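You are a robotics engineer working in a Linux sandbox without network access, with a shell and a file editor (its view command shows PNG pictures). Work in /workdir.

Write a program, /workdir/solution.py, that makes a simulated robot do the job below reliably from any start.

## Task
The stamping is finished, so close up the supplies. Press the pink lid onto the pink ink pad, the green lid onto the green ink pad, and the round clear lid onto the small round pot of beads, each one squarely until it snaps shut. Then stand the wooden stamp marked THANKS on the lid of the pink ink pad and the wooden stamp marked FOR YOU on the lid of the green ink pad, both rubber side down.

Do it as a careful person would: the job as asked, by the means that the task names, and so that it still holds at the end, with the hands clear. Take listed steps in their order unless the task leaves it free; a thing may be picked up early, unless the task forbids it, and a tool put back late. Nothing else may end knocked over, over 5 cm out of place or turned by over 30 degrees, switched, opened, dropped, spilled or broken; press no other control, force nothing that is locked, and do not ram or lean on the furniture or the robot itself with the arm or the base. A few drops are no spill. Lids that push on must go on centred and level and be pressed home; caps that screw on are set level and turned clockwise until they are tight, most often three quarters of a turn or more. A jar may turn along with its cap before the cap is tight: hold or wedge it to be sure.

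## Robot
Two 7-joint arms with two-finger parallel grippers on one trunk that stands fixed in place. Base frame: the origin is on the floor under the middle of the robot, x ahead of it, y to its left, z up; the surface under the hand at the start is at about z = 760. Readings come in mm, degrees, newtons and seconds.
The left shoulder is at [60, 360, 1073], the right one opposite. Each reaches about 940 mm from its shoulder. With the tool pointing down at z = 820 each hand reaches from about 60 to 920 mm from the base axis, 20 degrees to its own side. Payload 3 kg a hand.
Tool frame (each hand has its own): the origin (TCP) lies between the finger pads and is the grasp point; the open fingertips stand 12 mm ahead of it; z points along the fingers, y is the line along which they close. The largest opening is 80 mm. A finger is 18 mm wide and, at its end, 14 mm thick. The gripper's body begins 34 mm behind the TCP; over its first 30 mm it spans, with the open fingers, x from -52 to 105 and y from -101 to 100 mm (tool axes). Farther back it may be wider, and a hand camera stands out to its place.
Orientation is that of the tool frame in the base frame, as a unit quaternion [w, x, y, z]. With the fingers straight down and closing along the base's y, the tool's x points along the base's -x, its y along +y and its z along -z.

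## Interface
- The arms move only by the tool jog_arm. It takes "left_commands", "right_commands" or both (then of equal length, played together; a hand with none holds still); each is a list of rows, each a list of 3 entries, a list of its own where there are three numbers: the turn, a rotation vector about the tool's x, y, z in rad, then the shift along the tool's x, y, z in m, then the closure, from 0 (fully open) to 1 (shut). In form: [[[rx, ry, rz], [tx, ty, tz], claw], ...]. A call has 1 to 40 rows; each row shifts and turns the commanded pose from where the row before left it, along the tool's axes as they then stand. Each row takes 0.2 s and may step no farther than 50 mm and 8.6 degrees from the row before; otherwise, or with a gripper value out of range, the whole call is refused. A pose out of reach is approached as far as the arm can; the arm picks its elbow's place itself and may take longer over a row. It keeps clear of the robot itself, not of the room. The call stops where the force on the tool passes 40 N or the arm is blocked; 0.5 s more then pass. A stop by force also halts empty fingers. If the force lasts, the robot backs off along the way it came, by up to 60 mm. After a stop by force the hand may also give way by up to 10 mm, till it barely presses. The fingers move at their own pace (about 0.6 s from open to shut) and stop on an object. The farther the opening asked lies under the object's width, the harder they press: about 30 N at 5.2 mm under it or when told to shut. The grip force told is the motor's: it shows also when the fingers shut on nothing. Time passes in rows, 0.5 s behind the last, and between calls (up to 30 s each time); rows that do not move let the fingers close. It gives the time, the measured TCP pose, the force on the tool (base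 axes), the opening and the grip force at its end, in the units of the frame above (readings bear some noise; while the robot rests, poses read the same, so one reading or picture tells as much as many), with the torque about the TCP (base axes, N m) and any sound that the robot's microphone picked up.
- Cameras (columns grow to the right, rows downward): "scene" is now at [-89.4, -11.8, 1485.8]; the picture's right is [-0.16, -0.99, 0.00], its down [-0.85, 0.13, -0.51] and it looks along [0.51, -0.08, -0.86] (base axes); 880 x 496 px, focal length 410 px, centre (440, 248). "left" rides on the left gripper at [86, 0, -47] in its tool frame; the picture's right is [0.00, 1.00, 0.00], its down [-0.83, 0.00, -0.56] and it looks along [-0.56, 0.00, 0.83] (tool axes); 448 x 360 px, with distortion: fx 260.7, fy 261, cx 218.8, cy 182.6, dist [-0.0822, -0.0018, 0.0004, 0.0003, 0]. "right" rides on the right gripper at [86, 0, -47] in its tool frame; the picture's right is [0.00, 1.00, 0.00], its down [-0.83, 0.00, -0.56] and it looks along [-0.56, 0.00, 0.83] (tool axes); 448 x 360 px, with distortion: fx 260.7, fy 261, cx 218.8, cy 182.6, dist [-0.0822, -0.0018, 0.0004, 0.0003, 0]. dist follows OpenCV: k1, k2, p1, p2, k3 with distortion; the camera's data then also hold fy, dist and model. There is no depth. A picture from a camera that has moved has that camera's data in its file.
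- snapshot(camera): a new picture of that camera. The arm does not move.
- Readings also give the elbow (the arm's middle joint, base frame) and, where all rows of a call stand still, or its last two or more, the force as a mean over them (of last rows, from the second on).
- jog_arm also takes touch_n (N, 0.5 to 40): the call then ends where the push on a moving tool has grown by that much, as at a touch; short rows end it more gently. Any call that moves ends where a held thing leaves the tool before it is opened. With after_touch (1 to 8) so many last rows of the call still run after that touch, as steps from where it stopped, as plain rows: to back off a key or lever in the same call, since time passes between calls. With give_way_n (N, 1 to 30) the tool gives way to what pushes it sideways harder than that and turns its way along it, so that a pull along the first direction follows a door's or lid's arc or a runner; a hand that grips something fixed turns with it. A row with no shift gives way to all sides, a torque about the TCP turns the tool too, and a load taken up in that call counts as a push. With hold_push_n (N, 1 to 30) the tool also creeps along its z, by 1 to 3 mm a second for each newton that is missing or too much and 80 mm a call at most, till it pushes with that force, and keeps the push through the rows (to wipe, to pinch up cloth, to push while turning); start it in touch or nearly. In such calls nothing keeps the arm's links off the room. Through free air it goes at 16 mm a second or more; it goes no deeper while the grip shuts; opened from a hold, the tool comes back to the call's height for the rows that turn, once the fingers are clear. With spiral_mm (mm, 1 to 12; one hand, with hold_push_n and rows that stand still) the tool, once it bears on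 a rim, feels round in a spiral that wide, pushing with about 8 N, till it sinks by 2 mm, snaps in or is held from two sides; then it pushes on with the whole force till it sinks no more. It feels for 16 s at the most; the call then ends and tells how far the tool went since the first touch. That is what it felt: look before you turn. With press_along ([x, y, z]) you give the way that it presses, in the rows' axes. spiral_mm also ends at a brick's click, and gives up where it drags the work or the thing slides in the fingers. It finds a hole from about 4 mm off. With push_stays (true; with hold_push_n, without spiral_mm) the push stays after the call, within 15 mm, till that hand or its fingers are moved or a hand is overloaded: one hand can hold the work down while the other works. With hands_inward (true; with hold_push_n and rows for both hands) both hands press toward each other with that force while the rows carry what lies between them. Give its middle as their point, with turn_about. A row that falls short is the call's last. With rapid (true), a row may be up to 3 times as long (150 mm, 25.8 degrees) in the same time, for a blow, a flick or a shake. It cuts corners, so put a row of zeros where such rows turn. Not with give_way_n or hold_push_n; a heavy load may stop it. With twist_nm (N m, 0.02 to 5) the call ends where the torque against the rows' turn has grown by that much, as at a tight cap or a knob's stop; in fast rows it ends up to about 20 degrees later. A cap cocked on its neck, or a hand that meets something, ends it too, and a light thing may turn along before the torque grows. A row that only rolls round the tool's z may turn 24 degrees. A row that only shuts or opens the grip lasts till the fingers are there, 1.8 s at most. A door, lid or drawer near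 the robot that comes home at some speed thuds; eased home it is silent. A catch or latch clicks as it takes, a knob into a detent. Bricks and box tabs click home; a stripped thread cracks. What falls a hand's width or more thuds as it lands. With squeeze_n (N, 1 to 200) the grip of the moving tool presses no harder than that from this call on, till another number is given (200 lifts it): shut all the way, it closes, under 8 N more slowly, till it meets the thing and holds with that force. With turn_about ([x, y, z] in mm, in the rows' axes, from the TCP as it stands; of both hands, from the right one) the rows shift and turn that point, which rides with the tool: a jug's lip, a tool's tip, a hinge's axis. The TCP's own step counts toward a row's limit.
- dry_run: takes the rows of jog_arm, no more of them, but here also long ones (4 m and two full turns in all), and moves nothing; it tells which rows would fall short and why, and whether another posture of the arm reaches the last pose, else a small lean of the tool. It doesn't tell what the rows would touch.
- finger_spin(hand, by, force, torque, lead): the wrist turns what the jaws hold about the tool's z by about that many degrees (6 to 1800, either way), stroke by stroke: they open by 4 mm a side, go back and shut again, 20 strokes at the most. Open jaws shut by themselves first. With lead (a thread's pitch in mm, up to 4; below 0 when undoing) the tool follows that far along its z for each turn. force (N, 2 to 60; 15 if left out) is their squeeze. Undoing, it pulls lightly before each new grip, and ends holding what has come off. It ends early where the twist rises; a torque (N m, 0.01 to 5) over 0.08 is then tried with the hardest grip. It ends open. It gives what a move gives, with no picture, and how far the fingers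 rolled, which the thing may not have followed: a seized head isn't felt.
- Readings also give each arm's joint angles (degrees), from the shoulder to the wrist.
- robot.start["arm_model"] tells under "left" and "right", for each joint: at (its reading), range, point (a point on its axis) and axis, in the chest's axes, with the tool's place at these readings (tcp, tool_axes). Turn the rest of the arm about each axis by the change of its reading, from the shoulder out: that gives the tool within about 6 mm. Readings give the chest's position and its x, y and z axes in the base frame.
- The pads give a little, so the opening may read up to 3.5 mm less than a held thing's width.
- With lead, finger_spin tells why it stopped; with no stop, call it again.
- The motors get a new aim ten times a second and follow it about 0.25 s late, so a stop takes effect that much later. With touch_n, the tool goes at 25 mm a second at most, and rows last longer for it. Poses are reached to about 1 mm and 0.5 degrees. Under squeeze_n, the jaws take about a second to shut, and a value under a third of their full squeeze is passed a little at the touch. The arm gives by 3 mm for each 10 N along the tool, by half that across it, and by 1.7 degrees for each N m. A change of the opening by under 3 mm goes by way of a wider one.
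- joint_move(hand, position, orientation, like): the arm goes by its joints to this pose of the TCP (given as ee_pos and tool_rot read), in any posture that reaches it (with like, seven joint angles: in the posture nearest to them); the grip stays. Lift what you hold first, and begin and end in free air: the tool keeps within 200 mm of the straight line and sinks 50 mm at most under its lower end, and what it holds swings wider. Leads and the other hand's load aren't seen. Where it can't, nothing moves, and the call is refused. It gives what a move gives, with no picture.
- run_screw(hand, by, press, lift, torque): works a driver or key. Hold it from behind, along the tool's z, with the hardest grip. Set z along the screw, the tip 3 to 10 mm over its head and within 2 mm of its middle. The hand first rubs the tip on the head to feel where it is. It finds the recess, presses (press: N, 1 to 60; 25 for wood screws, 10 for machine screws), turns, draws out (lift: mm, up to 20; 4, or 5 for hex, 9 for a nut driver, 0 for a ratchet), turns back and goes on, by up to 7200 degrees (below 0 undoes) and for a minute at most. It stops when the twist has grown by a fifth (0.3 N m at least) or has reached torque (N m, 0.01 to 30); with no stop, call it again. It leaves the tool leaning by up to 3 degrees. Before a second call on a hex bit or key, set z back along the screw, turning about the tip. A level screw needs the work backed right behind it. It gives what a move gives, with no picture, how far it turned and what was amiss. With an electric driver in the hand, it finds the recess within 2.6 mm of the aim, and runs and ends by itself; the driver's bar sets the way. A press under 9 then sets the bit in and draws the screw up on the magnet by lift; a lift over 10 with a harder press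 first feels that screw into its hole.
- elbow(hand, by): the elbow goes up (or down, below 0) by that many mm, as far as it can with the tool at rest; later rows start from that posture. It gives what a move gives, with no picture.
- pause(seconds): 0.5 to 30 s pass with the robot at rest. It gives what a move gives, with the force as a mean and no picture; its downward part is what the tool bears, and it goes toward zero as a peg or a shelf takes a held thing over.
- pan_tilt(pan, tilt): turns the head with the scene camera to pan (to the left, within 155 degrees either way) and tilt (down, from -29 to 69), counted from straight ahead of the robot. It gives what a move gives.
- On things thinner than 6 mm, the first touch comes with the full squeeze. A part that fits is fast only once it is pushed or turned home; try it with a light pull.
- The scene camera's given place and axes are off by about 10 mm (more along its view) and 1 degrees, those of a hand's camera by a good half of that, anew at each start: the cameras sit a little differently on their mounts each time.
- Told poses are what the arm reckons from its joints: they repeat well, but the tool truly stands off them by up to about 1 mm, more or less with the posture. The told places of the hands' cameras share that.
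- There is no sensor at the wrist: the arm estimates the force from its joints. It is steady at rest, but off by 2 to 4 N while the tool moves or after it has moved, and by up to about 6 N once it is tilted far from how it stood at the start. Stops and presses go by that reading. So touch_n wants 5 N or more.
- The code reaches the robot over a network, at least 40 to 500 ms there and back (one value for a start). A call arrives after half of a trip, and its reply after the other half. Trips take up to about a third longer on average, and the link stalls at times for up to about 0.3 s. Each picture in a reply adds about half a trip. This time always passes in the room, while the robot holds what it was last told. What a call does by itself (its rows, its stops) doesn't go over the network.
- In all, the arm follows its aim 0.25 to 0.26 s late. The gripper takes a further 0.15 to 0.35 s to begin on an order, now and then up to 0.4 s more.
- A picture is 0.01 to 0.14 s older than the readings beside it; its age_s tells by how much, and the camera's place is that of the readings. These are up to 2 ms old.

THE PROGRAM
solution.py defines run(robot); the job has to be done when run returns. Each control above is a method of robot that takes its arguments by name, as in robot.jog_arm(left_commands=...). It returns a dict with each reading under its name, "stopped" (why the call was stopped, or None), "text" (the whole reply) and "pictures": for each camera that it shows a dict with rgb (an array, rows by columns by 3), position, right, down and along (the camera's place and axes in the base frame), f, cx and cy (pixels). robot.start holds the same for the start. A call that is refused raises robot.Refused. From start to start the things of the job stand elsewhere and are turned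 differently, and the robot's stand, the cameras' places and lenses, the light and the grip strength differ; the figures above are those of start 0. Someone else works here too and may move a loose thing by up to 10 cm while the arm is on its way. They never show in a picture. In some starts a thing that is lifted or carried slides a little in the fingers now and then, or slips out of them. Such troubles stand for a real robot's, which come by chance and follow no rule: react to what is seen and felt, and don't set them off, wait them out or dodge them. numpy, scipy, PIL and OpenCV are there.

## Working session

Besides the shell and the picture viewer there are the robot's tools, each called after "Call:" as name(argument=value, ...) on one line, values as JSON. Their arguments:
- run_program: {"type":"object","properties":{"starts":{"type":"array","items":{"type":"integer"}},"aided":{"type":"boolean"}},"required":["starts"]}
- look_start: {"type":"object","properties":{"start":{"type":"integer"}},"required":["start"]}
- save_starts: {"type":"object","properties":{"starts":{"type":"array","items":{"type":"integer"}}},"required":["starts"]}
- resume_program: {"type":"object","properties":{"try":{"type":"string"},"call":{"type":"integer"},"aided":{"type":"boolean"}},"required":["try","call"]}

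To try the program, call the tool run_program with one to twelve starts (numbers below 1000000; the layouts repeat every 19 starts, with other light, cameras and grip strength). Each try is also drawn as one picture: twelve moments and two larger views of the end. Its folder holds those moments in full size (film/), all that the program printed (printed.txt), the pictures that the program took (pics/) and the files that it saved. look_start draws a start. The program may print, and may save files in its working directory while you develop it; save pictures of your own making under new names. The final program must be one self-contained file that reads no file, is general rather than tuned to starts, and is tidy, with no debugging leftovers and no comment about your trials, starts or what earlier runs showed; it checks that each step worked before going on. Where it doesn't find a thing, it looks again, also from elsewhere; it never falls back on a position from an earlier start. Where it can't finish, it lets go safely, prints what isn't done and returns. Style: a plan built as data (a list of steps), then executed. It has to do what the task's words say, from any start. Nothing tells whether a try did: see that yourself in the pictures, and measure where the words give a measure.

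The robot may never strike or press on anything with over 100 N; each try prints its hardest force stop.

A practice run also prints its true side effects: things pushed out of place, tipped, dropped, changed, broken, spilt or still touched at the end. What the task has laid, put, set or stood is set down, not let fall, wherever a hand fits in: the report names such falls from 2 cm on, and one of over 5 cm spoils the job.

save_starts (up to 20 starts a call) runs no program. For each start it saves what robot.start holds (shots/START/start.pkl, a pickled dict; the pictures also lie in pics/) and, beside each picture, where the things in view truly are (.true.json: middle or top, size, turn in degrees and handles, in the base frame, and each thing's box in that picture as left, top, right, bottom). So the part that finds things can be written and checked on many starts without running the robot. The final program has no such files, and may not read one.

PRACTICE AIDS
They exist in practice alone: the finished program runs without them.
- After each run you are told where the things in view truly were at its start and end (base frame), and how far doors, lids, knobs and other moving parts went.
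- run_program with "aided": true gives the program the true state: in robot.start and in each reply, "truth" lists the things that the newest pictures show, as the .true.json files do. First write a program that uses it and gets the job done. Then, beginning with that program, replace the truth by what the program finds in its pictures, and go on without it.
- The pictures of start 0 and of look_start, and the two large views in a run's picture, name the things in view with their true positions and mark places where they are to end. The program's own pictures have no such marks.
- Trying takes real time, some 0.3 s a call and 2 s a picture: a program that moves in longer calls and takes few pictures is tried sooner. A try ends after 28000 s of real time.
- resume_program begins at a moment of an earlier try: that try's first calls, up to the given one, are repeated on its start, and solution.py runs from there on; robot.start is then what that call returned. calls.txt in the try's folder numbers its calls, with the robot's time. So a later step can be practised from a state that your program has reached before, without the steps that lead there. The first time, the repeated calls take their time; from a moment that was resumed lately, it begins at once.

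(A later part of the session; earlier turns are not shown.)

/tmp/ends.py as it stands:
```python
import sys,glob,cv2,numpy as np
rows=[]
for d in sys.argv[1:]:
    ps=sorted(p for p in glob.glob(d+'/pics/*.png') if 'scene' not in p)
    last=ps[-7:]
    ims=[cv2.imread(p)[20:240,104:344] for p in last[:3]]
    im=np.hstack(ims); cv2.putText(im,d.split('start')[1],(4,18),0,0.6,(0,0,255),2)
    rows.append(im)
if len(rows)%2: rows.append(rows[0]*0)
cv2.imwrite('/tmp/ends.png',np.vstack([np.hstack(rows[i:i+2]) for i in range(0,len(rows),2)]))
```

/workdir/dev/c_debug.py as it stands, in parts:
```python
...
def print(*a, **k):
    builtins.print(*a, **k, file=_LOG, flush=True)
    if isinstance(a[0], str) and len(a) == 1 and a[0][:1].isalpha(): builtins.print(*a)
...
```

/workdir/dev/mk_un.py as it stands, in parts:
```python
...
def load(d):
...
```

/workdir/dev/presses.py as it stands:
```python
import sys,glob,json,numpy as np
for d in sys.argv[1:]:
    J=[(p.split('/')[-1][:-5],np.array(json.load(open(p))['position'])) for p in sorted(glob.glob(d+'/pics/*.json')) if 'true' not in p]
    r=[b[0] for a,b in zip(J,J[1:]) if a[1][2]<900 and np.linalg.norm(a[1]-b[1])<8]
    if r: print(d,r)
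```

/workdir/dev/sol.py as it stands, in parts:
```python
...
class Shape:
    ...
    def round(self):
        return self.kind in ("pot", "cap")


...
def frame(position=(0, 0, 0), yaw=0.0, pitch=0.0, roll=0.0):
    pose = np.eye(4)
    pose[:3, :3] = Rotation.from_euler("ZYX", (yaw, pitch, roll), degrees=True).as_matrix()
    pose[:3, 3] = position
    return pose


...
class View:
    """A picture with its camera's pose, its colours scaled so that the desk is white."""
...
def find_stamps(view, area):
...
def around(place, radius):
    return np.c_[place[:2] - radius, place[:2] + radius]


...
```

Call:
run_program(starts=[2012,2013,2014,2015,2016,2017,2018,2019,2022,2025,2027,2029])

```text
start 2012: the program ran to its end; ended at 539 s after 265 calls; force stops 1, the hardest at 40 N; side effects: none; picture: runs/019_start2012/film.png
truly, at the start (base frame, mm): ink pad middle [541.0, 70.0, 767.0], turned 19.0 degrees; ink pad middle [553.0, -72.0, 767.0], turned -23.0 degrees; bead pot middle [463.0, 341.0, 773.0], turned 35.0 degrees; rubber stamp middle [428.0, -313.0, 773.0], turned -96.0 degrees; ink pad lid middle [430.0, 100.0, 764.0], turned -90.0 degrees; rubber stamp middle [433.0, -146.0, 773.0], turned -149.0 degrees; ink pad lid middle [430.0, -60.0, 764.0], turned -90.0 degrees; flowered gift box lid middle [689.0, 388.0, 784.0], turned to -0.0 degrees (shut 0.0, open 135.0); bead pot lid middle [427.0, 250.0, 763.0], turned -90.0 degrees; flowered gift box middle [691.0, 388.0, 774.0], turned -79.0 degrees; bone folder middle [729.0, 193.0, 768.0], turned -148.0 degrees; peach paper sheet middle [695.0, -100.0, 760.0], its own corners [[617.0, 2.0, 761.0], [625.0, -208.0, 760.0], [773.0, -202.0, 760.0], [765.0, 7.0, 760.0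]], 100% lying open; powdered tag middle [655.0, -325.0, 761.0], turned -85.0 degrees; grid pad middle [770.0, 302.0, 762.0], turned -90.0 degrees; ball stylus middle [759.0, 168.0, 770.0], turned -164.0 degrees; paper piercer middle [782.0, 334.0, 770.0], turned -64.0 degrees
truly, at the end (base frame, mm): ink pad middle [541.0, 70.0, 767.0], turned 19.0 degrees; ink pad middle [553.0, -72.0, 767.0], turned -23.0 degrees; bead pot middle [463.0, 341.0, 773.0], turned 34.0 degrees; rubber stamp middle [537.0, 71.0, 790.0], turned -161.0 degrees; ink pad lid middle [541.0, 70.0, 773.0], turned -161.0 degrees; rubber stamp middle [551.0, -71.0, 790.0], turned 157.0 degrees; ink pad lid middle [553.0, -72.0, 773.0], turned -23.0 degrees; chipboard tag middle [665.0, 700.0, 761.0], turned -82.0 degrees; chipboard tag middle [740.0, 710.0, 761.0], turned -96.0 degrees; heat tile middle [700.0, -460.0, 763.0], turned -90.0 degrees; chipboard tag middle [815.0, 690.0, 761.0], turned -78.0 degrees; score board middle [700.0, 904.0, 767.0], turned -90.0 degrees; flowered gift box lid middle [689.0, 388.0, 784.0], turned to -0.0 degrees (shut 0.0, open 135.0); bead pot lid middle [460.0, 341.0, 784.0], turned -91.0 degrees; peach ribbon spool middle [752.0, 437.0, 771.0], turned -90.0 degrees; flowered gift box middle [691.0, 388.0, 774.0], turned -79.0 degrees
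truly, parts that move: flowered gift box lid turns from 0 (shut) to 135 (open) degrees: -0 at the start, -0 to -0 on the way, -0 at the end; top small drawer cabinet drawer slides from 0 (shut) to 315 (open) mm: 0 at the start, 0 to 0 on the way, 0 at the end; second small drawer cabinet drawer slides from 0 (shut) to 315 (open) mm: 0 at the start, 0 to 0 on the way, 0 at the end
THANKS stamp: it slipped out of the fingers
All three lids are shut and both stamps stand on their pads.

start 2013: the program ran to its end; ended at 476 s after 212 calls; force stops 0; side effects: none; picture: runs/019_start2013/film.png
truly, at the start (base frame, mm): ink pad middle [531.0, 124.0, 767.0], turned -33.0 degrees; ink pad middle [532.0, -95.0, 767.0], turned -174.0 degrees; bead pot middle [490.0, 347.0, 773.0], turned -54.0 degrees; rubber stamp middle [442.0, -342.0, 773.0], turned -149.0 degrees; ink pad lid middle [430.0, 100.0, 764.0], turned -90.0 degrees; rubber stamp middle [498.0, -192.0, 773.0], turned 13.0 degrees; ink pad lid middle [430.0, -60.0, 764.0], turned -90.0 degrees; powdered tag middle [655.0, -325.0, 761.0], turned -85.0 degrees; glue stick middle [840.0, -230.0, 808.0], turned -90.0 degrees; peach paper sheet middle [695.0, -100.0, 760.0], its own corners [[617.0, 2.0, 761.0], [625.0, -208.0, 760.0], [773.0, -202.0, 760.0], [765.0, 7.0, 760.0]], 100% lying open; flowered gift box lid middle [689.0, 388.0, 784.0], turned to -0.0 degrees (shut 0.0, open 135.0); bead pot lid middle [427.0, 250.0, 763.0], turned -90.0 degrees; flowered gift box middle [691.0, 388.0, 774.0], turned -79.0 degrees; heat tile middle [700.0, -460.0, 763.0], turned -90.0 degrees; bone folder middle [729.0, 193.0, 768.0], turned -148.0 degrees; grid pad middle [770.0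, 302.0, 762.0], turned -90.0 degrees
truly, at the end (base frame, mm): ink pad middle [530.0, 124.0, 767.0], turned -33.0 degrees; ink pad middle [530.0, -95.0, 767.0], turned -174.0 degrees; bead pot middle [491.0, 347.0, 773.0], turned -54.0 degrees; rubber stamp middle [532.0, 124.0, 790.0], turned -33.0 degrees; ink pad lid middle [530.0, 124.0, 773.0], turned -33.0 degrees; rubber stamp middle [531.0, -94.0, 790.0], turned 6.0 degrees; ink pad lid middle [530.0, -95.0, 773.0], turned -174.0 degrees; chipboard tag middle [665.0, 700.0, 761.0], turned -82.0 degrees; chipboard tag middle [740.0, 710.0, 761.0], turned -96.0 degrees; heat tile middle [700.0, -460.0, 763.0], turned -90.0 degrees; bead pot lid middle [488.0, 346.0, 784.0], turned -60.0 degrees; chipboard tag middle [815.0, 690.0, 761.0], turned -78.0 degrees; score board middle [700.0, 904.0, 767.0], turned -90.0 degrees; flowered gift box lid middle [689.0, 388.0, 784.0], turned to -0.0 degrees (shut 0.0, open 135.0); peach ribbon spool middle [752.0, 437.0, 771.0], turned -90.0 degrees; flowered gift box middle [691.0, 388.0, 774.0], turned -79.0 degrees
truly, parts that move: flowered gift box lid turns from 0 (shut) to 135 (open) degrees: -0 at the start, -0 to -0 on the way, -0 at the end; top small drawer cabinet drawer slides from 0 (shut) to 315 (open) mm: 0 at the start, 0 to 0 on the way, 0 at the end; second small drawer cabinet drawer slides from 0 (shut) to 315 (open) mm: 0 at the start, 0 to 0 on the way, 0 at the end
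All three lids are shut and both stamps stand on their pads.

start 2014: the program ran to its end; ended at 379 s after 207 calls; force stops 0; side effects: none; picture: runs/019_start2014/film.png
truly, at the start (base frame, mm): ink pad middle [621.0, -133.0, 767.0], turned 100.0 degrees; ink pad middle [557.0, -291.0, 767.0], turned -139.0 degrees; bead pot middle [577.0, 336.0, 773.0], turned -51.0 degrees; rubber stamp middle [421.0, -357.0, 773.0], turned -92.0 degrees; ink pad lid middle [480.0, 100.0, 764.0], turned -90.0 degrees; rubber stamp middle [434.0, -245.0, 773.0], turned 161.0 degrees; ink pad lid middle [480.0, -60.0, 764.0], turned -90.0 degrees; bead pot lid middle [477.0, 250.0, 763.0], turned -90.0 degrees; powdered tag middle [705.0, -325.0, 761.0], turned -85.0 degrees; peach paper sheet middle [745.0, -100.0, 760.0], its own corners [[667.0, 2.0, 761.0], [675.0, -208.0, 760.0], [823.0, -203.0, 760.0], [815.0, 7.0, 760.0]], 100% lying open; bone folder middle [779.0, 193.0, 768.0], turned -148.0 degrees; heat tile middle [750.0, -460.0, 763.0], turned -90.0 degrees; ball stylus middle [809.0, 168.0, 770.0], turned -164.0 degrees; glue stick middle [890.0, -230.0, 808.0], turned -90.0 degrees; flowered gift box lid middle [739.0, 388.0, 784.0], turned to -0.0 degrees (shut 0.0, open 135.0); flowered gift box middle [741.0, 388.0, 774.0], turned -79.0 degrees
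truly, at the end (base frame, mm): ink pad middle [621.0, -132.0, 767.0], turned 100.0 degrees; ink pad middle [558.0, -291.0, 767.0], turned -138.0 degrees; bead pot middle [577.0, 336.0, 773.0], turned -51.0 degrees; rubber stamp middle [621.0, -131.0, 790.0], turned -79.0 degrees; ink pad lid middle [621.0, -132.0, 773.0], turned -80.0 degrees; rubber stamp middle [558.0, -290.0, 790.0], turned -138.0 degrees; ink pad lid middle [558.0, -291.0, 773.0], turned -139.0 degrees; chipboard tag middle [715.0, 700.0, 761.0], turned -82.0 degrees; chipboard tag middle [790.0, 710.0, 761.0], turned -96.0 degrees; heat tile middle [750.0, -460.0, 763.0], turned -90.0 degrees; bead pot lid middle [575.0, 336.0, 784.0], turned -90.0 degrees; flowered gift box lid middle [739.0, 388.0, 784.0], turned to -0.0 degrees (shut 0.0, open 135.0); score board middle [750.0, 904.0, 767.0], turned -90.0 degrees; flowered gift box middle [741.0, 388.0, 774.0], turned -79.0 degrees; chipboard tag middle [865.0, 690.0, 761.0], turned -78.0 degrees; peach ribbon spool middle [802.0, 437.0, 771.0], turned -90.0 degrees
truly, parts that move: flowered gift box lid turns from 0 (shut) to 135 (open) degrees: -0 at the start, -0 to -0 on the way, -0 at the end; top small drawer cabinet drawer slides from 0 (shut) to 315 (open) mm: 0 at the start, 0 to 0 on the way, 0 at the end; second small drawer cabinet drawer slides from 0 (shut) to 315 (open) mm: 0 at the start, 0 to 0 on the way, 0 at the end
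All three lids are shut and both stamps stand on their pads.

start 2015: the program ran to its end; ended at 464 s after 219 calls; force stops 0; side effects: none; picture: runs/019_start2015/film.png
truly, at the start (base frame, mm): ink pad middle [631.0, 72.0, 767.0], turned 76.0 degrees; ink pad middle [581.0, -132.0, 767.0], turned 172.0 degrees; bead pot middle [568.0, 277.0, 773.0], turned 141.0 degrees; rubber stamp middle [459.0, -288.0, 773.0], turned 11.0 degrees; ink pad lid middle [480.0, 50.0, 764.0], turned -90.0 degrees; rubber stamp middle [595.0, -413.0, 773.0], turned 9.0 degrees; ink pad lid middle [480.0, -110.0, 764.0], turned -90.0 degrees; bead pot lid middle [477.0, 200.0, 763.0], turned -90.0 degrees; flowered gift box lid middle [739.0, 338.0, 784.0], turned to -0.0 degrees (shut 0.0, open 135.0); flowered gift box middle [741.0, 338.0, 774.0], turned -79.0 degrees; bone folder middle [779.0, 143.0, 768.0], turned -148.0 degrees; powdered tag middle [705.0, -375.0, 761.0], turned -85.0 degrees; grid pad middle [820.0, 252.0, 762.0], turned -90.0 degrees; ball stylus middle [809.0, 118.0, 770.0], turned -164.0 degrees; paper piercer middle [832.0, 284.0, 770.0], turned -64.0 degrees; peach paper sheet middle [745.0, -150.0, 760.0], its own corners [[667.0, -48.0, 761.0], [675.0, -258.0, 760.0], [823.0, -253.0, 760.0], [815.0, -43.0, 760.0]], 100% lying open
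truly, at the end (base frame, mm): ink pad middle [632.0, 72.0, 767.0], turned 76.0 degrees; ink pad middle [581.0, -132.0, 767.0], turned 172.0 degrees; bead pot middle [567.0, 276.0, 773.0], turned 142.0 degrees; rubber stamp middle [634.0, 72.0, 790.0], turned 76.0 degrees; ink pad lid middle [632.0, 72.0, 773.0], turned -104.0 degrees; rubber stamp middle [582.0, -132.0, 790.0], turned -9.0 degrees; ink pad lid middle [581.0, -132.0, 773.0], turned 171.0 degrees; chipboard tag middle [715.0, 650.0, 761.0], turned -82.0 degrees; chipboard tag middle [790.0, 660.0, 761.0], turned -96.0 degrees; heat tile middle [750.0, -510.0, 763.0], turned -90.0 degrees; score board middle [750.0, 854.0, 767.0], turned -90.0 degrees; powdered tag middle [705.0, -375.0, 761.0], turned -85.0 degrees; chipboard tag middle [865.0, 640.0, 761.0], turned -78.0 degrees; bead pot lid middle [564.0, 276.0, 784.0], turned -90.0 degrees; flowered gift box lid middle [739.0, 338.0, 784.0], turned to -0.0 degrees (shut 0.0, open 135.0)
truly, parts that move: flowered gift box lid turns from 0 (shut) to 135 (open) degrees: -0 at the start, -0 to -0 on the way, -0 at the end; top small drawer cabinet drawer slides from 0 (shut) to 315 (open) mm: 0 at the start, 0 to 0 on the way, 0 at the end; second small drawer cabinet drawer slides from 0 (shut) to 315 (open) mm: 0 at the start, 0 to 0 on the way, 0 at the end
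All three lids are shut and both stamps stand on their pads.

start 2016: the program ran to its end; ended at 416 s after 212 calls; force stops 0; side effects: none; picture: runs/019_start2016/film.png
truly, at the start (base frame, mm): ink pad middle [634.0, 42.0, 767.0], turned -19.0 degrees; ink pad middle [539.0, -295.0, 767.0], turned 29.0 degrees; bead pot middle [673.0, 160.0, 773.0], turned -47.0 degrees; rubber stamp middle [682.0, -374.0, 773.0], turned 169.0 degrees; ink pad lid middle [530.0, 0.0, 764.0], turned -90.0 degrees; rubber stamp middle [664.0, -252.0, 773.0], turned -176.0 degrees; ink pad lid middle [530.0, -160.0, 764.0], turned -90.0 degrees; bead pot lid middle [527.0, 150.0, 763.0], turned -90.0 degrees; powdered tag middle [755.0, -425.0, 761.0], turned -85.0 degrees; peach paper sheet middle [795.0, -200.0, 760.0], its own corners [[717.0, -98.0, 761.0], [725.0, -308.0, 760.0], [873.0, -302.0, 760.0], [865.0, -92.0, 760.0]], 100% lying open; flowered gift box lid middle [789.0, 288.0, 784.0], turned to -0.0 degrees (shut 0.0, open 135.0); flowered gift box middle [791.0, 288.0, 774.0], turned -79.0 degrees; bone folder middle [829.0, 94.0, 768.0], turned -148.0 degrees; grid pad middle [870.0, 202.0, 762.0], turned -90.0 degrees; ball stylus middle [859.0, 68.0, 770.0], turned -164.0 degrees; paper piercer middle [882.0, 234.0, 770.0], turned -64.0 degrees
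truly, at the end (base frame, mm): ink pad middle [633.0, 41.0, 767.0], turned -19.0 degrees; ink pad middle [539.0, -295.0, 767.0], turned 29.0 degrees; bead pot middle [673.0, 160.0, 773.0], turned -47.0 degrees; rubber stamp middle [633.0, 42.0, 790.0], turned 161.0 degrees; ink pad lid middle [633.0, 41.0, 773.0], turned -19.0 degrees; rubber stamp middle [539.0, -295.0, 790.0], turned -150.0 degrees; ink pad lid middle [539.0, -295.0, 773.0], turned -150.0 degrees; chipboard tag middle [765.0, 600.0, 761.0], turned -82.0 degrees; heat tile middle [800.0, -560.0, 763.0], turned -90.0 degrees; score board middle [800.0, 804.0, 767.0], turned -90.0 degrees; chipboard tag middle [840.0, 610.0, 761.0], turned -96.0 degrees; powdered tag middle [755.0, -425.0, 761.0], turned -85.0 degrees
truly, parts that move: flowered gift box lid turns from 0 (shut) to 135 (open) degrees: -0 at the start, -0 to -0 on the way, -0 at the end; top small drawer cabinet drawer slides from 0 (shut) to 315 (open) mm: 0 at the start, 0 to 0 on the way, 0 at the end; second small drawer cabinet drawer slides from 0 (shut) to 315 (open) mm: 0 at the start, 0 to 0 on the way, 0 at the end; lilac gift box lid turns from 0 (shut) to 135 (open) degrees: -0 at the start, -0 to -0 on the way, -0 at the end
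All three lids are shut and both stamps stand on their pads.

start 2017: the program ran to its end; ended at 625 s after 306 calls; force stops 0; side effects: none; picture: runs/019_start2017/film.png
truly, at the start (base frame, mm): ink pad middle [599.0, 228.0, 767.0], turned 145.0 degrees; ink pad middle [448.0, -191.0, 767.0], turned -73.0 degrees; bead pot middle [557.0, 416.0, 773.0], turned -35.0 degrees; rubber stamp middle [579.0, -158.0, 773.0], turned 110.0 degrees; ink pad lid middle [480.0, 100.0, 764.0], turned -90.0 degrees; rubber stamp middle [567.0, -293.0, 773.0], turned -167.0 degrees; ink pad lid middle [480.0, -60.0, 764.0], turned -90.0 degrees; flowered gift box lid middle [739.0, 388.0, 784.0], turned to -0.0 degrees (shut 0.0, open 135.0); bone folder middle [779.0, 193.0, 768.0], turned -148.0 degrees; bead pot lid middle [477.0, 250.0, 763.0], turned -90.0 degrees; flowered gift box middle [741.0, 388.0, 774.0], turned -79.0 degrees; ball stylus middle [809.0, 168.0, 770.0], turned -164.0 degrees; grid pad middle [820.0, 302.0, 762.0], turned -90.0 degrees; paper piercer middle [832.0, 334.0, 770.0], turned -64.0 degrees; peach paper sheet middle [745.0, -100.0, 760.0], its own corners [[667.0, 2.0, 761.0], [675.0, -208.0, 760.0], [823.0, -203.0, 760.0], [815.0, 7.0, 760.0]], 100% lying open; powdered tag middle [705.0, -325.0, 761.0], turned -85.0 degrees
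truly, at the end (base frame, mm): ink pad middle [600.0, 227.0, 767.0], turned 145.0 degrees; ink pad middle [448.0, -191.0, 767.0], turned -73.0 degrees; bead pot middle [558.0, 415.0, 773.0], turned -37.0 degrees; rubber stamp middle [601.0, 227.0, 790.0], turned 145.0 degrees; ink pad lid middle [600.0, 227.0, 773.0], turned -35.0 degrees; rubber stamp middle [451.0, -190.0, 790.0], turned -72.0 degrees; ink pad lid middle [448.0, -191.0, 773.0], turned -73.0 degrees; chipboard tag middle [715.0, 700.0, 761.0], turned -82.0 degrees; bead pot lid middle [555.0, 414.0, 784.0], turned -84.0 degrees; chipboard tag middle [790.0, 710.0, 761.0], turned -96.0 degrees; heat tile middle [750.0, -460.0, 763.0], turned -90.0 degrees; score board middle [750.0, 904.0, 767.0], turned -90.0 degrees; flowered gift box lid middle [739.0, 388.0, 784.0], turned to -0.0 degrees (shut 0.0, open 135.0); flowered gift box middle [741.0, 388.0, 774.0], turned -79.0 degrees; chipboard tag middle [865.0, 690.0, 761.0], turned -78.0 degrees; ribbon middle [800.0, 437.0, 771.0], its own corners [[770.0, 452.0, 776.0], [770.0, 452.0, 767.0], [781.0, 407.0, 767.0], [780.0, 407.0, 776.0]], 13% lying open
truly, parts that move: flowered gift box lid turns from 0 (shut) to 135 (open) degrees: -0 at the start, -0 to -0 on the way, -0 at the end; top small drawer cabinet drawer slides from 0 (shut) to 315 (open) mm: 0 at the start, 0 to 0 on the way, 0 at the end; second small drawer cabinet drawer slides from 0 (shut) to 315 (open) mm: 0 at the start, 0 to 0 on the way, 0 at the end
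pink lid: it slipped out of the fingers
green lid: it slipped out of the fingers
THANKS stamp: the THANKS stamp is no longer where it was
All three lids are shut and both stamps stand on their pads.

start 2018: the program ran to its end; ended at 683 s after 322 calls; force stops 0; side effects: none; picture: runs/019_start2018/film.png
truly, at the start (base frame, mm): ink pad middle [569.0, 108.0, 767.0], turned -93.0 degrees; ink pad middle [541.0, -17.0, 767.0], turned 180.0 degrees; bead pot middle [572.0, 326.0, 773.0], turned 122.0 degrees; rubber stamp middle [371.0, -147.0, 773.0], turned 56.0 degrees; ink pad lid middle [430.0, 100.0, 764.0], turned -90.0 degrees; rubber stamp middle [440.0, -420.0, 773.0], turned 160.0 degrees; ink pad lid middle [430.0, -60.0, 764.0], turned -90.0 degrees; bone folder middle [729.0, 193.0, 768.0], turned -148.0 degrees; flowered gift box lid middle [689.0, 388.0, 784.0], turned to -0.0 degrees (shut 0.0, open 135.0); ball stylus middle [759.0, 168.0, 770.0], turned -164.0 degrees; grid pad middle [770.0, 302.0, 762.0], turned -90.0 degrees; flowered gift box middle [691.0, 388.0, 774.0], turned -79.0 degrees; paper piercer middle [782.0, 334.0, 770.0], turned -64.0 degrees; powdered tag middle [655.0, -325.0, 761.0], turned -85.0 degrees; finished gift middle [846.0, 258.0, 782.0], turned -132.0 degrees; tape runner middle [835.0, 122.0, 773.0], turned 6.0 degrees
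truly, at the end (base frame, mm): ink pad middle [569.0, 109.0, 767.0], turned -93.0 degrees; ink pad middle [540.0, -17.0, 767.0], turned 180.0 degrees; bead pot middle [572.0, 325.0, 773.0], turned 122.0 degrees; rubber stamp middle [569.0, 109.0, 790.0], turned 87.0 degrees; ink pad lid middle [569.0, 109.0, 773.0], turned -93.0 degrees; rubber stamp middle [540.0, -17.0, 790.0], turned 180.0 degrees; ink pad lid middle [540.0, -17.0, 773.0], turned 180.0 degrees; chipboard tag middle [665.0, 700.0, 761.0], turned -82.0 degrees; chipboard tag middle [740.0, 710.0, 761.0], turned -96.0 degrees; heat tile middle [700.0, -460.0, 763.0], turned -90.0 degrees; chipboard tag middle [815.0, 690.0, 761.0], turned -78.0 degrees; score board middle [700.0, 904.0, 767.0], turned -90.0 degrees; flowered gift box lid middle [689.0, 388.0, 784.0], turned to -0.0 degrees (shut 0.0, open 135.0); peach ribbon spool middle [752.0, 437.0, 771.0], turned -90.0 degrees; flowered gift box middle [691.0, 388.0, 774.0], turned -79.0 degrees; bead pot lid middle [569.0, 325.0, 784.0], turned -90.0 degrees
truly, parts that move: flowered gift box lid turns from 0 (shut) to 135 (open) degrees: -0 at the start, -0 to -0 on the way, -0 at the end; top small drawer cabinet drawer slides from 0 (shut) to 315 (open) mm: 0 at the start, 0 to 0 on the way, 0 at the end; second small drawer cabinet drawer slides from 0 (shut) to 315 (open) mm: 0 at the start, 0 to 0 on the way, 0 at the end
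pink lid: it slipped out of the fingers
pink lid: it slipped out of the fingers
green lid: it slipped out of the fingers
All three lids are shut and both stamps stand on their pads.

start 2019: the program ran to its end; ended at 474 s after 213 calls; force stops 0; side effects: none; picture: runs/019_start2019/film.png
truly, at the start (base frame, mm): ink pad middle [526.0, 124.0, 767.0], turned -82.0 degrees; ink pad middle [545.0, -10.0, 767.0], turned 171.0 degrees; bead pot middle [580.0, 273.0, 773.0], turned 15.0 degrees; rubber stamp middle [515.0, -381.0, 773.0], turned -18.0 degrees; ink pad lid middle [430.0, 100.0, 764.0], turned -90.0 degrees; rubber stamp middle [575.0, -285.0, 773.0], turned 63.0 degrees; ink pad lid middle [430.0, -60.0, 764.0], turned -90.0 degrees; powdered tag middle [655.0, -325.0, 761.0], turned -85.0 degrees; bone folder middle [729.0, 193.0, 768.0], turned -148.0 degrees; flowered gift box lid middle [689.0, 388.0, 784.0], turned to -0.0 degrees (shut 0.0, open 135.0); bead pot lid middle [427.0, 250.0, 763.0], turned -90.0 degrees; flowered gift box middle [691.0, 388.0, 774.0], turned -79.0 degrees; ball stylus middle [759.0, 168.0, 770.0], turned -164.0 degrees; grid pad middle [770.0, 302.0, 762.0], turned -90.0 degrees; paper piercer middle [782.0, 334.0, 770.0], turned -64.0 degrees; peach paper sheet middle [695.0, -100.0, 760.0], its own corners [[617.0, 2.0, 761.0], [625.0, -208.0, 760.0], [773.0, -202.0, 760.0], [765.0, 7.0, 760.0]], 100% lying open
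truly, at the end (base frame, mm): ink pad middle [526.0, 124.0, 767.0], turned -82.0 degrees; ink pad middle [546.0, -10.0, 767.0], turned 171.0 degrees; bead pot middle [578.0, 273.0, 773.0], turned 15.0 degrees; rubber stamp middle [527.0, 124.0, 790.0], turned 97.0 degrees; ink pad lid middle [526.0, 124.0, 773.0], turned -82.0 degrees; rubber stamp middle [546.0, -10.0, 790.0], turned -9.0 degrees; ink pad lid middle [546.0, -10.0, 773.0], turned -9.0 degrees; chipboard tag middle [665.0, 700.0, 761.0], turned -82.0 degrees; chipboard tag middle [740.0, 710.0, 761.0], turned -96.0 degrees; heat tile middle [700.0, -460.0, 763.0], turned -90.0 degrees; chipboard tag middle [815.0, 690.0, 761.0], turned -78.0 degrees; score board middle [700.0, 904.0, 767.0], turned -90.0 degrees; flowered gift box lid middle [689.0, 388.0, 784.0], turned to -0.0 degrees (shut 0.0, open 135.0); peach ribbon spool middle [752.0, 437.0, 771.0], turned -90.0 degrees; flowered gift box middle [691.0, 388.0, 774.0], turned -79.0 degrees; powdered tag middle [655.0, -325.0, 761.0], turned -85.0 degrees
truly, parts that move: flowered gift box lid turns from 0 (shut) to 135 (open) degrees: -0 at the start, -0 to -0 on the way, -0 at the end; top small drawer cabinet drawer slides from 0 (shut) to 315 (open) mm: 0 at the start, 0 to 0 on the way, 0 at the end; second small drawer cabinet drawer slides from 0 (shut) to 315 (open) mm: 0 at the start, 0 to 0 on the way, 0 at the end
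All three lids are shut and both stamps stand on their pads.

start 2022: the program ran to its end; ended at 412 s after 211 calls; force stops 0; side effects: none; picture: runs/019_start2022/film.png
truly, at the start (base frame, mm): ink pad middle [520.0, 37.0, 767.0], turned 62.0 degrees; ink pad middle [431.0, -272.0, 767.0], turned -77.0 degrees; bead pot middle [560.0, 455.0, 773.0], turned -36.0 degrees; rubber stamp middle [536.0, -305.0, 773.0], turned -101.0 degrees; ink pad lid middle [430.0, 100.0, 764.0], turned -90.0 degrees; rubber stamp middle [540.0, -159.0, 773.0], turned -164.0 degrees; ink pad lid middle [430.0, -60.0, 764.0], turned -90.0 degrees; powdered tag middle [655.0, -325.0, 761.0], turned -85.0 degrees; flowered gift box lid middle [689.0, 388.0, 784.0], turned to -0.0 degrees (shut 0.0, open 135.0); flowered gift box middle [691.0, 388.0, 774.0], turned -79.0 degrees; bone folder middle [729.0, 193.0, 768.0], turned -148.0 degrees; bead pot lid middle [427.0, 250.0, 763.0], turned -90.0 degrees; grid pad middle [770.0, 302.0, 762.0], turned -90.0 degrees; ball stylus middle [759.0, 168.0, 770.0], turned -164.0 degrees; paper piercer middle [782.0, 334.0, 770.0], turned -64.0 degrees; heat tile middle [700.0, -460.0, 763.0], turned -90.0 degrees
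truly, at the end (base frame, mm): ink pad middle [521.0, 37.0, 767.0], turned 62.0 degrees; ink pad middle [432.0, -273.0, 767.0], turned -77.0 degrees; bead pot middle [559.0, 455.0, 773.0], turned -36.0 degrees; rubber stamp middle [521.0, 37.0, 790.0], turned -119.0 degrees; ink pad lid middle [521.0, 37.0, 773.0], turned -118.0 degrees; rubber stamp middle [431.0, -273.0, 790.0], turned -77.0 degrees; ink pad lid middle [432.0, -273.0, 773.0], turned -77.0 degrees; chipboard tag middle [665.0, 700.0, 761.0], turned -82.0 degrees; bead pot lid middle [556.0, 455.0, 784.0], turned -90.0 degrees; chipboard tag middle [740.0, 710.0, 761.0], turned -96.0 degrees; heat tile middle [700.0, -460.0, 763.0], turned -90.0 degrees; chipboard tag middle [815.0, 690.0, 761.0], turned -78.0 degrees; score board middle [700.0, 904.0, 767.0], turned -90.0 degrees; flowered gift box lid middle [689.0, 388.0, 784.0], turned to -0.0 degrees (shut 0.0, open 135.0); peach ribbon spool middle [752.0, 437.0, 771.0], turned -90.0 degrees; flowered gift box middle [691.0, 388.0, 774.0], turned -79.0 degrees
truly, parts that move: flowered gift box lid turns from 0 (shut) to 135 (open) degrees: -0 at the start, -0 to -0 on the way, -0 at the end; top small drawer cabinet drawer slides from 0 (shut) to 315 (open) mm: 0 at the start, 0 to 0 on the way, 0 at the end; second small drawer cabinet drawer slides from 0 (shut) to 315 (open) mm: 0 at the start, 0 to 0 on the way, 0 at the end
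All three lids are shut and both stamps stand on their pads.

start 2025: the program ran to its end; ended at 415 s after 216 calls; force stops 0; side effects: none; picture: runs/019_start2025/film.png
truly, at the start (base frame, mm): ink pad middle [603.0, -9.0, 767.0], turned 161.0 degrees; ink pad middle [611.0, -152.0, 767.0], turned 100.0 degrees; bead pot middle [611.0, 112.0, 773.0], turned 56.0 degrees; rubber stamp middle [613.0, -363.0, 773.0], turned -130.0 degrees; ink pad lid middle [480.0, 50.0, 764.0], turned -90.0 degrees; rubber stamp middle [546.0, -433.0, 773.0], turned -157.0 degrees; ink pad lid middle [480.0, -110.0, 764.0], turned -90.0 degrees; flowered gift box lid middle [739.0, 338.0, 784.0], turned to -0.0 degrees (shut 0.0, open 135.0); bead pot lid middle [477.0, 200.0, 763.0], turned -90.0 degrees; flowered gift box middle [741.0, 338.0, 774.0], turned -79.0 degrees; bone folder middle [779.0, 143.0, 768.0], turned -148.0 degrees; grid pad middle [820.0, 252.0, 762.0], turned -90.0 degrees; ball stylus middle [809.0, 118.0, 770.0], turned -164.0 degrees; paper piercer middle [832.0, 284.0, 770.0], turned -64.0 degrees; powdered tag middle [705.0, -375.0, 761.0], turned -85.0 degrees; ribbon middle [800.0, 387.0, 771.0], its own corners [[770.0, 402.0, 776.0], [770.0, 402.0, 767.0], [781.0, 357.0, 767.0], [780.0, 357.0, 776.0]], 13% lying open
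truly, at the end (base frame, mm): ink pad middle [604.0, -10.0, 767.0], turned 161.0 degrees; ink pad middle [612.0, -152.0, 767.0], turned 100.0 degrees; bead pot middle [611.0, 112.0, 773.0], turned 56.0 degrees; rubber stamp middle [603.0, -9.0, 790.0], turned 161.0 degrees; ink pad lid middle [604.0, -10.0, 773.0], turned -19.0 degrees; rubber stamp middle [611.0, -151.0, 790.0], turned -80.0 degrees; ink pad lid middle [612.0, -152.0, 773.0], turned -79.0 degrees; chipboard tag middle [715.0, 650.0, 761.0], turned -82.0 degrees; chipboard tag middle [790.0, 660.0, 761.0], turned -96.0 degrees; heat tile middle [750.0, -510.0, 763.0], turned -90.0 degrees; score board middle [750.0, 854.0, 767.0], turned -90.0 degrees; powdered tag middle [705.0, -375.0, 761.0], turned -85.0 degrees; chipboard tag middle [865.0, 640.0, 761.0], turned -78.0 degrees; flowered gift box lid middle [739.0, 338.0, 784.0], turned to -0.0 degrees (shut 0.0, open 135.0)
truly, parts that move: flowered gift box lid turns from 0 (shut) to 135 (open) degrees: -0 at the start, -0 to -0 on the way, -0 at the end; top small drawer cabinet drawer slides from 0 (shut) to 315 (open) mm: 0 at the start, 0 to 0 on the way, 0 at the end; second small drawer cabinet drawer slides from 0 (shut) to 315 (open) mm: 0 at the start, 0 to 0 on the way, 0 at the end
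FOR YOU stamp: the FOR YOU stamp is no longer where it was
All three lids are shut and both stamps stand on their pads.

start 2027: the program ran to its end; ended at 657 s after 337 calls; force stops 0; side effects: none; picture: runs/019_start2027/film.png
truly, at the start (base frame, mm): ink pad middle [664.0, 289.0, 767.0], turned 79.0 degrees; ink pad middle [608.0, -322.0, 767.0], turned 158.0 degrees; bead pot middle [514.0, 403.0, 773.0], turned -84.0 degrees; rubber stamp middle [664.0, -168.0, 773.0], turned -6.0 degrees; ink pad lid middle [530.0, 50.0, 764.0], turned -90.0 degrees; rubber stamp middle [681.0, -226.0, 773.0], turned -118.0 degrees; ink pad lid middle [530.0, -110.0, 764.0], turned -90.0 degrees; bead pot lid middle [527.0, 200.0, 763.0], turned -90.0 degrees; flowered gift box lid middle [789.0, 337.0, 784.0], turned to -0.0 degrees (shut 0.0, open 135.0); flowered gift box middle [791.0, 338.0, 774.0], turned -79.0 degrees; bone folder middle [829.0, 143.0, 768.0], turned -148.0 degrees; ball stylus middle [859.0, 118.0, 770.0], turned -164.0 degrees; grid pad middle [870.0, 252.0, 762.0], turned -90.0 degrees; paper piercer middle [882.0, 284.0, 770.0], turned -64.0 degrees; ribbon middle [850.0, 387.0, 771.0], its own corners [[820.0, 402.0, 776.0], [820.0, 402.0, 767.0], [831.0, 357.0, 767.0], [830.0, 357.0, 776.0]], 13% lying open; peach ribbon spool middle [852.0, 387.0, 771.0], turned -90.0 degrees
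truly, at the end (base frame, mm): ink pad middle [665.0, 289.0, 767.0], turned 79.0 degrees; ink pad middle [608.0, -322.0, 767.0], turned 158.0 degrees; bead pot middle [515.0, 403.0, 773.0], turned -84.0 degrees; rubber stamp middle [664.0, 288.0, 790.0], turned 79.0 degrees; ink pad lid middle [665.0, 289.0, 773.0], turned -101.0 degrees; rubber stamp middle [608.0, -321.0, 790.0], turned 158.0 degrees; ink pad lid middle [608.0, -322.0, 773.0], turned -21.0 degrees; bead pot lid middle [513.0, 400.0, 784.0], turned -30.0 degrees; chipboard tag middle [765.0, 650.0, 761.0], turned -82.0 degrees; heat tile middle [800.0, -510.0, 763.0], turned -90.0 degrees; chipboard tag middle [840.0, 660.0, 761.0], turned -96.0 degrees; score board middle [800.0, 854.0, 767.0], turned -90.0 degrees; powdered tag middle [755.0, -375.0, 761.0], turned -85.0 degrees
truly, parts that move: flowered gift box lid turns from 0 (shut) to 135 (open) degrees: -0 at the start, -0 to -0 on the way, -0 at the end; top small drawer cabinet drawer slides from 0 (shut) to 315 (open) mm: 0 at the start, 0 to 0 on the way, 0 at the end; second small drawer cabinet drawer slides from 0 (shut) to 315 (open) mm: 0 at the start, 0 to 0 on the way, 0 at the end
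pink lid: it slipped out of the fingers
pink lid: it slipped out of the fingers
clear lid: it slipped out of the fingers
All three lids are shut and both stamps stand on their pads.

start 2029: the program ran to its end; ended at 441 s after 220 calls; force stops 0; side effects: none; picture: runs/019_start2029/film.png
truly, at the start (base frame, mm): ink pad middle [574.0, -29.0, 767.0], turned -6.0 degrees; ink pad middle [456.0, -180.0, 767.0], turned 22.0 degrees; bead pot middle [575.0, 489.0, 773.0], turned 96.0 degrees; rubber stamp middle [547.0, -347.0, 773.0], turned -108.0 degrees; ink pad lid middle [480.0, 100.0, 764.0], turned -90.0 degrees; rubber stamp middle [630.0, -271.0, 773.0], turned -52.0 degrees; ink pad lid middle [480.0, -60.0, 764.0], turned -90.0 degrees; bead pot lid middle [477.0, 250.0, 763.0], turned -90.0 degrees; powdered tag middle [705.0, -325.0, 761.0], turned -85.0 degrees; peach paper sheet middle [745.0, -100.0, 760.0], its own corners [[667.0, 2.0, 761.0], [675.0, -208.0, 760.0], [823.0, -203.0, 760.0], [815.0, 7.0, 760.0]], 100% lying open; glue stick middle [890.0, -230.0, 808.0], turned -90.0 degrees; heat tile middle [750.0, -460.0, 763.0], turned -90.0 degrees; flowered gift box lid middle [739.0, 388.0, 784.0], turned to -0.0 degrees (shut 0.0, open 135.0); bone folder middle [779.0, 193.0, 768.0], turned -148.0 degrees; flowered gift box middle [741.0, 388.0, 774.0], turned -79.0 degrees; bead dish middle [980.0, -300.0, 772.0], turned -90.0 degrees
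truly, at the end (base frame, mm): ink pad middle [573.0, -29.0, 767.0], turned -6.0 degrees; ink pad middle [457.0, -180.0, 767.0], turned 22.0 degrees; bead pot middle [576.0, 489.0, 773.0], turned 96.0 degrees; rubber stamp middle [573.0, -30.0, 790.0], turned 174.0 degrees; ink pad lid middle [573.0, -29.0, 773.0], turned -6.0 degrees; rubber stamp middle [458.0, -181.0, 790.0], turned -158.0 degrees; ink pad lid middle [457.0, -180.0, 773.0], turned -158.0 degrees; bead pot lid middle [573.0, 489.0, 784.0], turned -90.0 degrees; chipboard tag middle [715.0, 700.0, 761.0], turned -82.0 degrees; chipboard tag middle [790.0, 710.0, 761.0], turned -96.0 degrees; heat tile middle [750.0, -460.0, 763.0], turned -90.0 degrees; score board middle [750.0, 904.0, 767.0], turned -90.0 degrees; flowered gift box lid middle [739.0, 388.0, 784.0], turned to -0.0 degrees (shut 0.0, open 135.0); flowered gift box middle [741.0, 388.0, 774.0], turned -79.0 degrees; chipboard tag middle [865.0, 690.0, 761.0], turned -78.0 degrees; ribbon middle [800.0, 437.0, 771.0], its own corners [[770.0, 452.0, 776.0], [770.0, 452.0, 767.0], [781.0, 407.0, 767.0], [780.0, 407.0, 776.0]], 13% lying open
truly, parts that move: flowered gift box lid turns from 0 (shut) to 135 (open) degrees: -0 at the start, -0 to -0 on the way, -0 at the end; top small drawer cabinet drawer slides from 0 (shut) to 315 (open) mm: 0 at the start, 0 to 0 on the way, 0 at the end; second small drawer cabinet drawer slides from 0 (shut) to 315 (open) mm: 0 at the start, 0 to 0 on the way, 0 at the end
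THANKS stamp: the THANKS stamp is no longer where it was
All three lids are shut and both stamps stand on their pads.
```

```bash
cd /workdir/runs; python /tmp/ends.py 019_*; python -c "
import cv2; i=cv2.imread('/tmp/ends.png'); cv2.imwrite('/tmp/ends.png',cv2.resize(i,None,fx=.72,fy=.72,interpolation=cv2.INTER_AREA))"; cd ../dev; python presses.py ../runs/019_*; grep -i -v "jog_arm$\|snapshot$\|joint_move$" ../runs/019_start2012/calls.txt | head -3
OMP_NUM_THREADS=1 python - <<'E'
import glob,json,cv2,numpy as np
from sol import *
for s,name in ((2017,'THANKS stamp'),(2025,'FOR YOU stamp'),(2029,'THANKS stamp')):
    seq=[]
    for p in sorted(glob.glob(f'../runs/019_start{s}/pics/*.png'))[-28:-8]:
        j=json.load(open(p[:-4]+'.json')); j['rgb']=cv2.imread(p)[...,::-1]
        c=frame(j['position']); c[:3,:3]=Rotation.from_matrix(np.transpose([j['right'],j['down'],j['along']])).as_matrix()
        if not 895<c[2,3]<950: continue
        for n,m,q in find_stamps(View(j,c),around(c[:2,3]+c[:2,2]*107,120)):
            if n==name and (not seq or norm(q[:2,3]-seq[-1])>15): seq.append(np.round(q[:2,3]))
    print(s,name,[x.tolist() for x in seq])
E
cmp sol.py ../solution.py && cmp ../solution.py ../runs/019_start2029/solution.py && echo final-is-tested; grep -n -i "truth\|pickle\|open(\|debug" ../solution.py
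```

```text
../runs/019_start2015 ['159_left']
../runs/019_start2017 ['242_left']
2017 THANKS stamp [[577.0, -158.0], [609.0, -108.0], [596.0, 223.0]]
2025 FOR YOU stamp [[544.0, -431.0], [543.0, -487.0], [612.0, -150.0]]
2029 THANKS stamp [[549.0, -348.0], [511.0, -298.0], [575.0, -31.0]]
final-is-tested
```

View /tmp/ends.png

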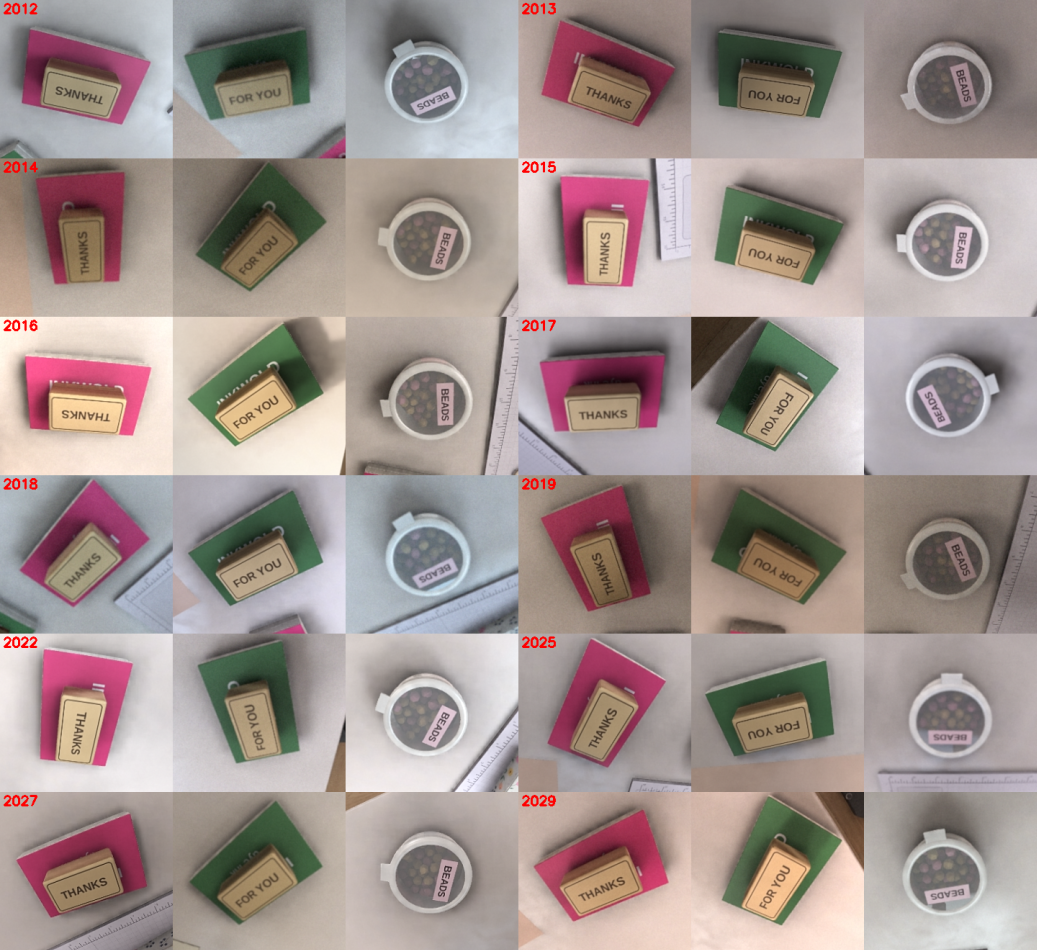

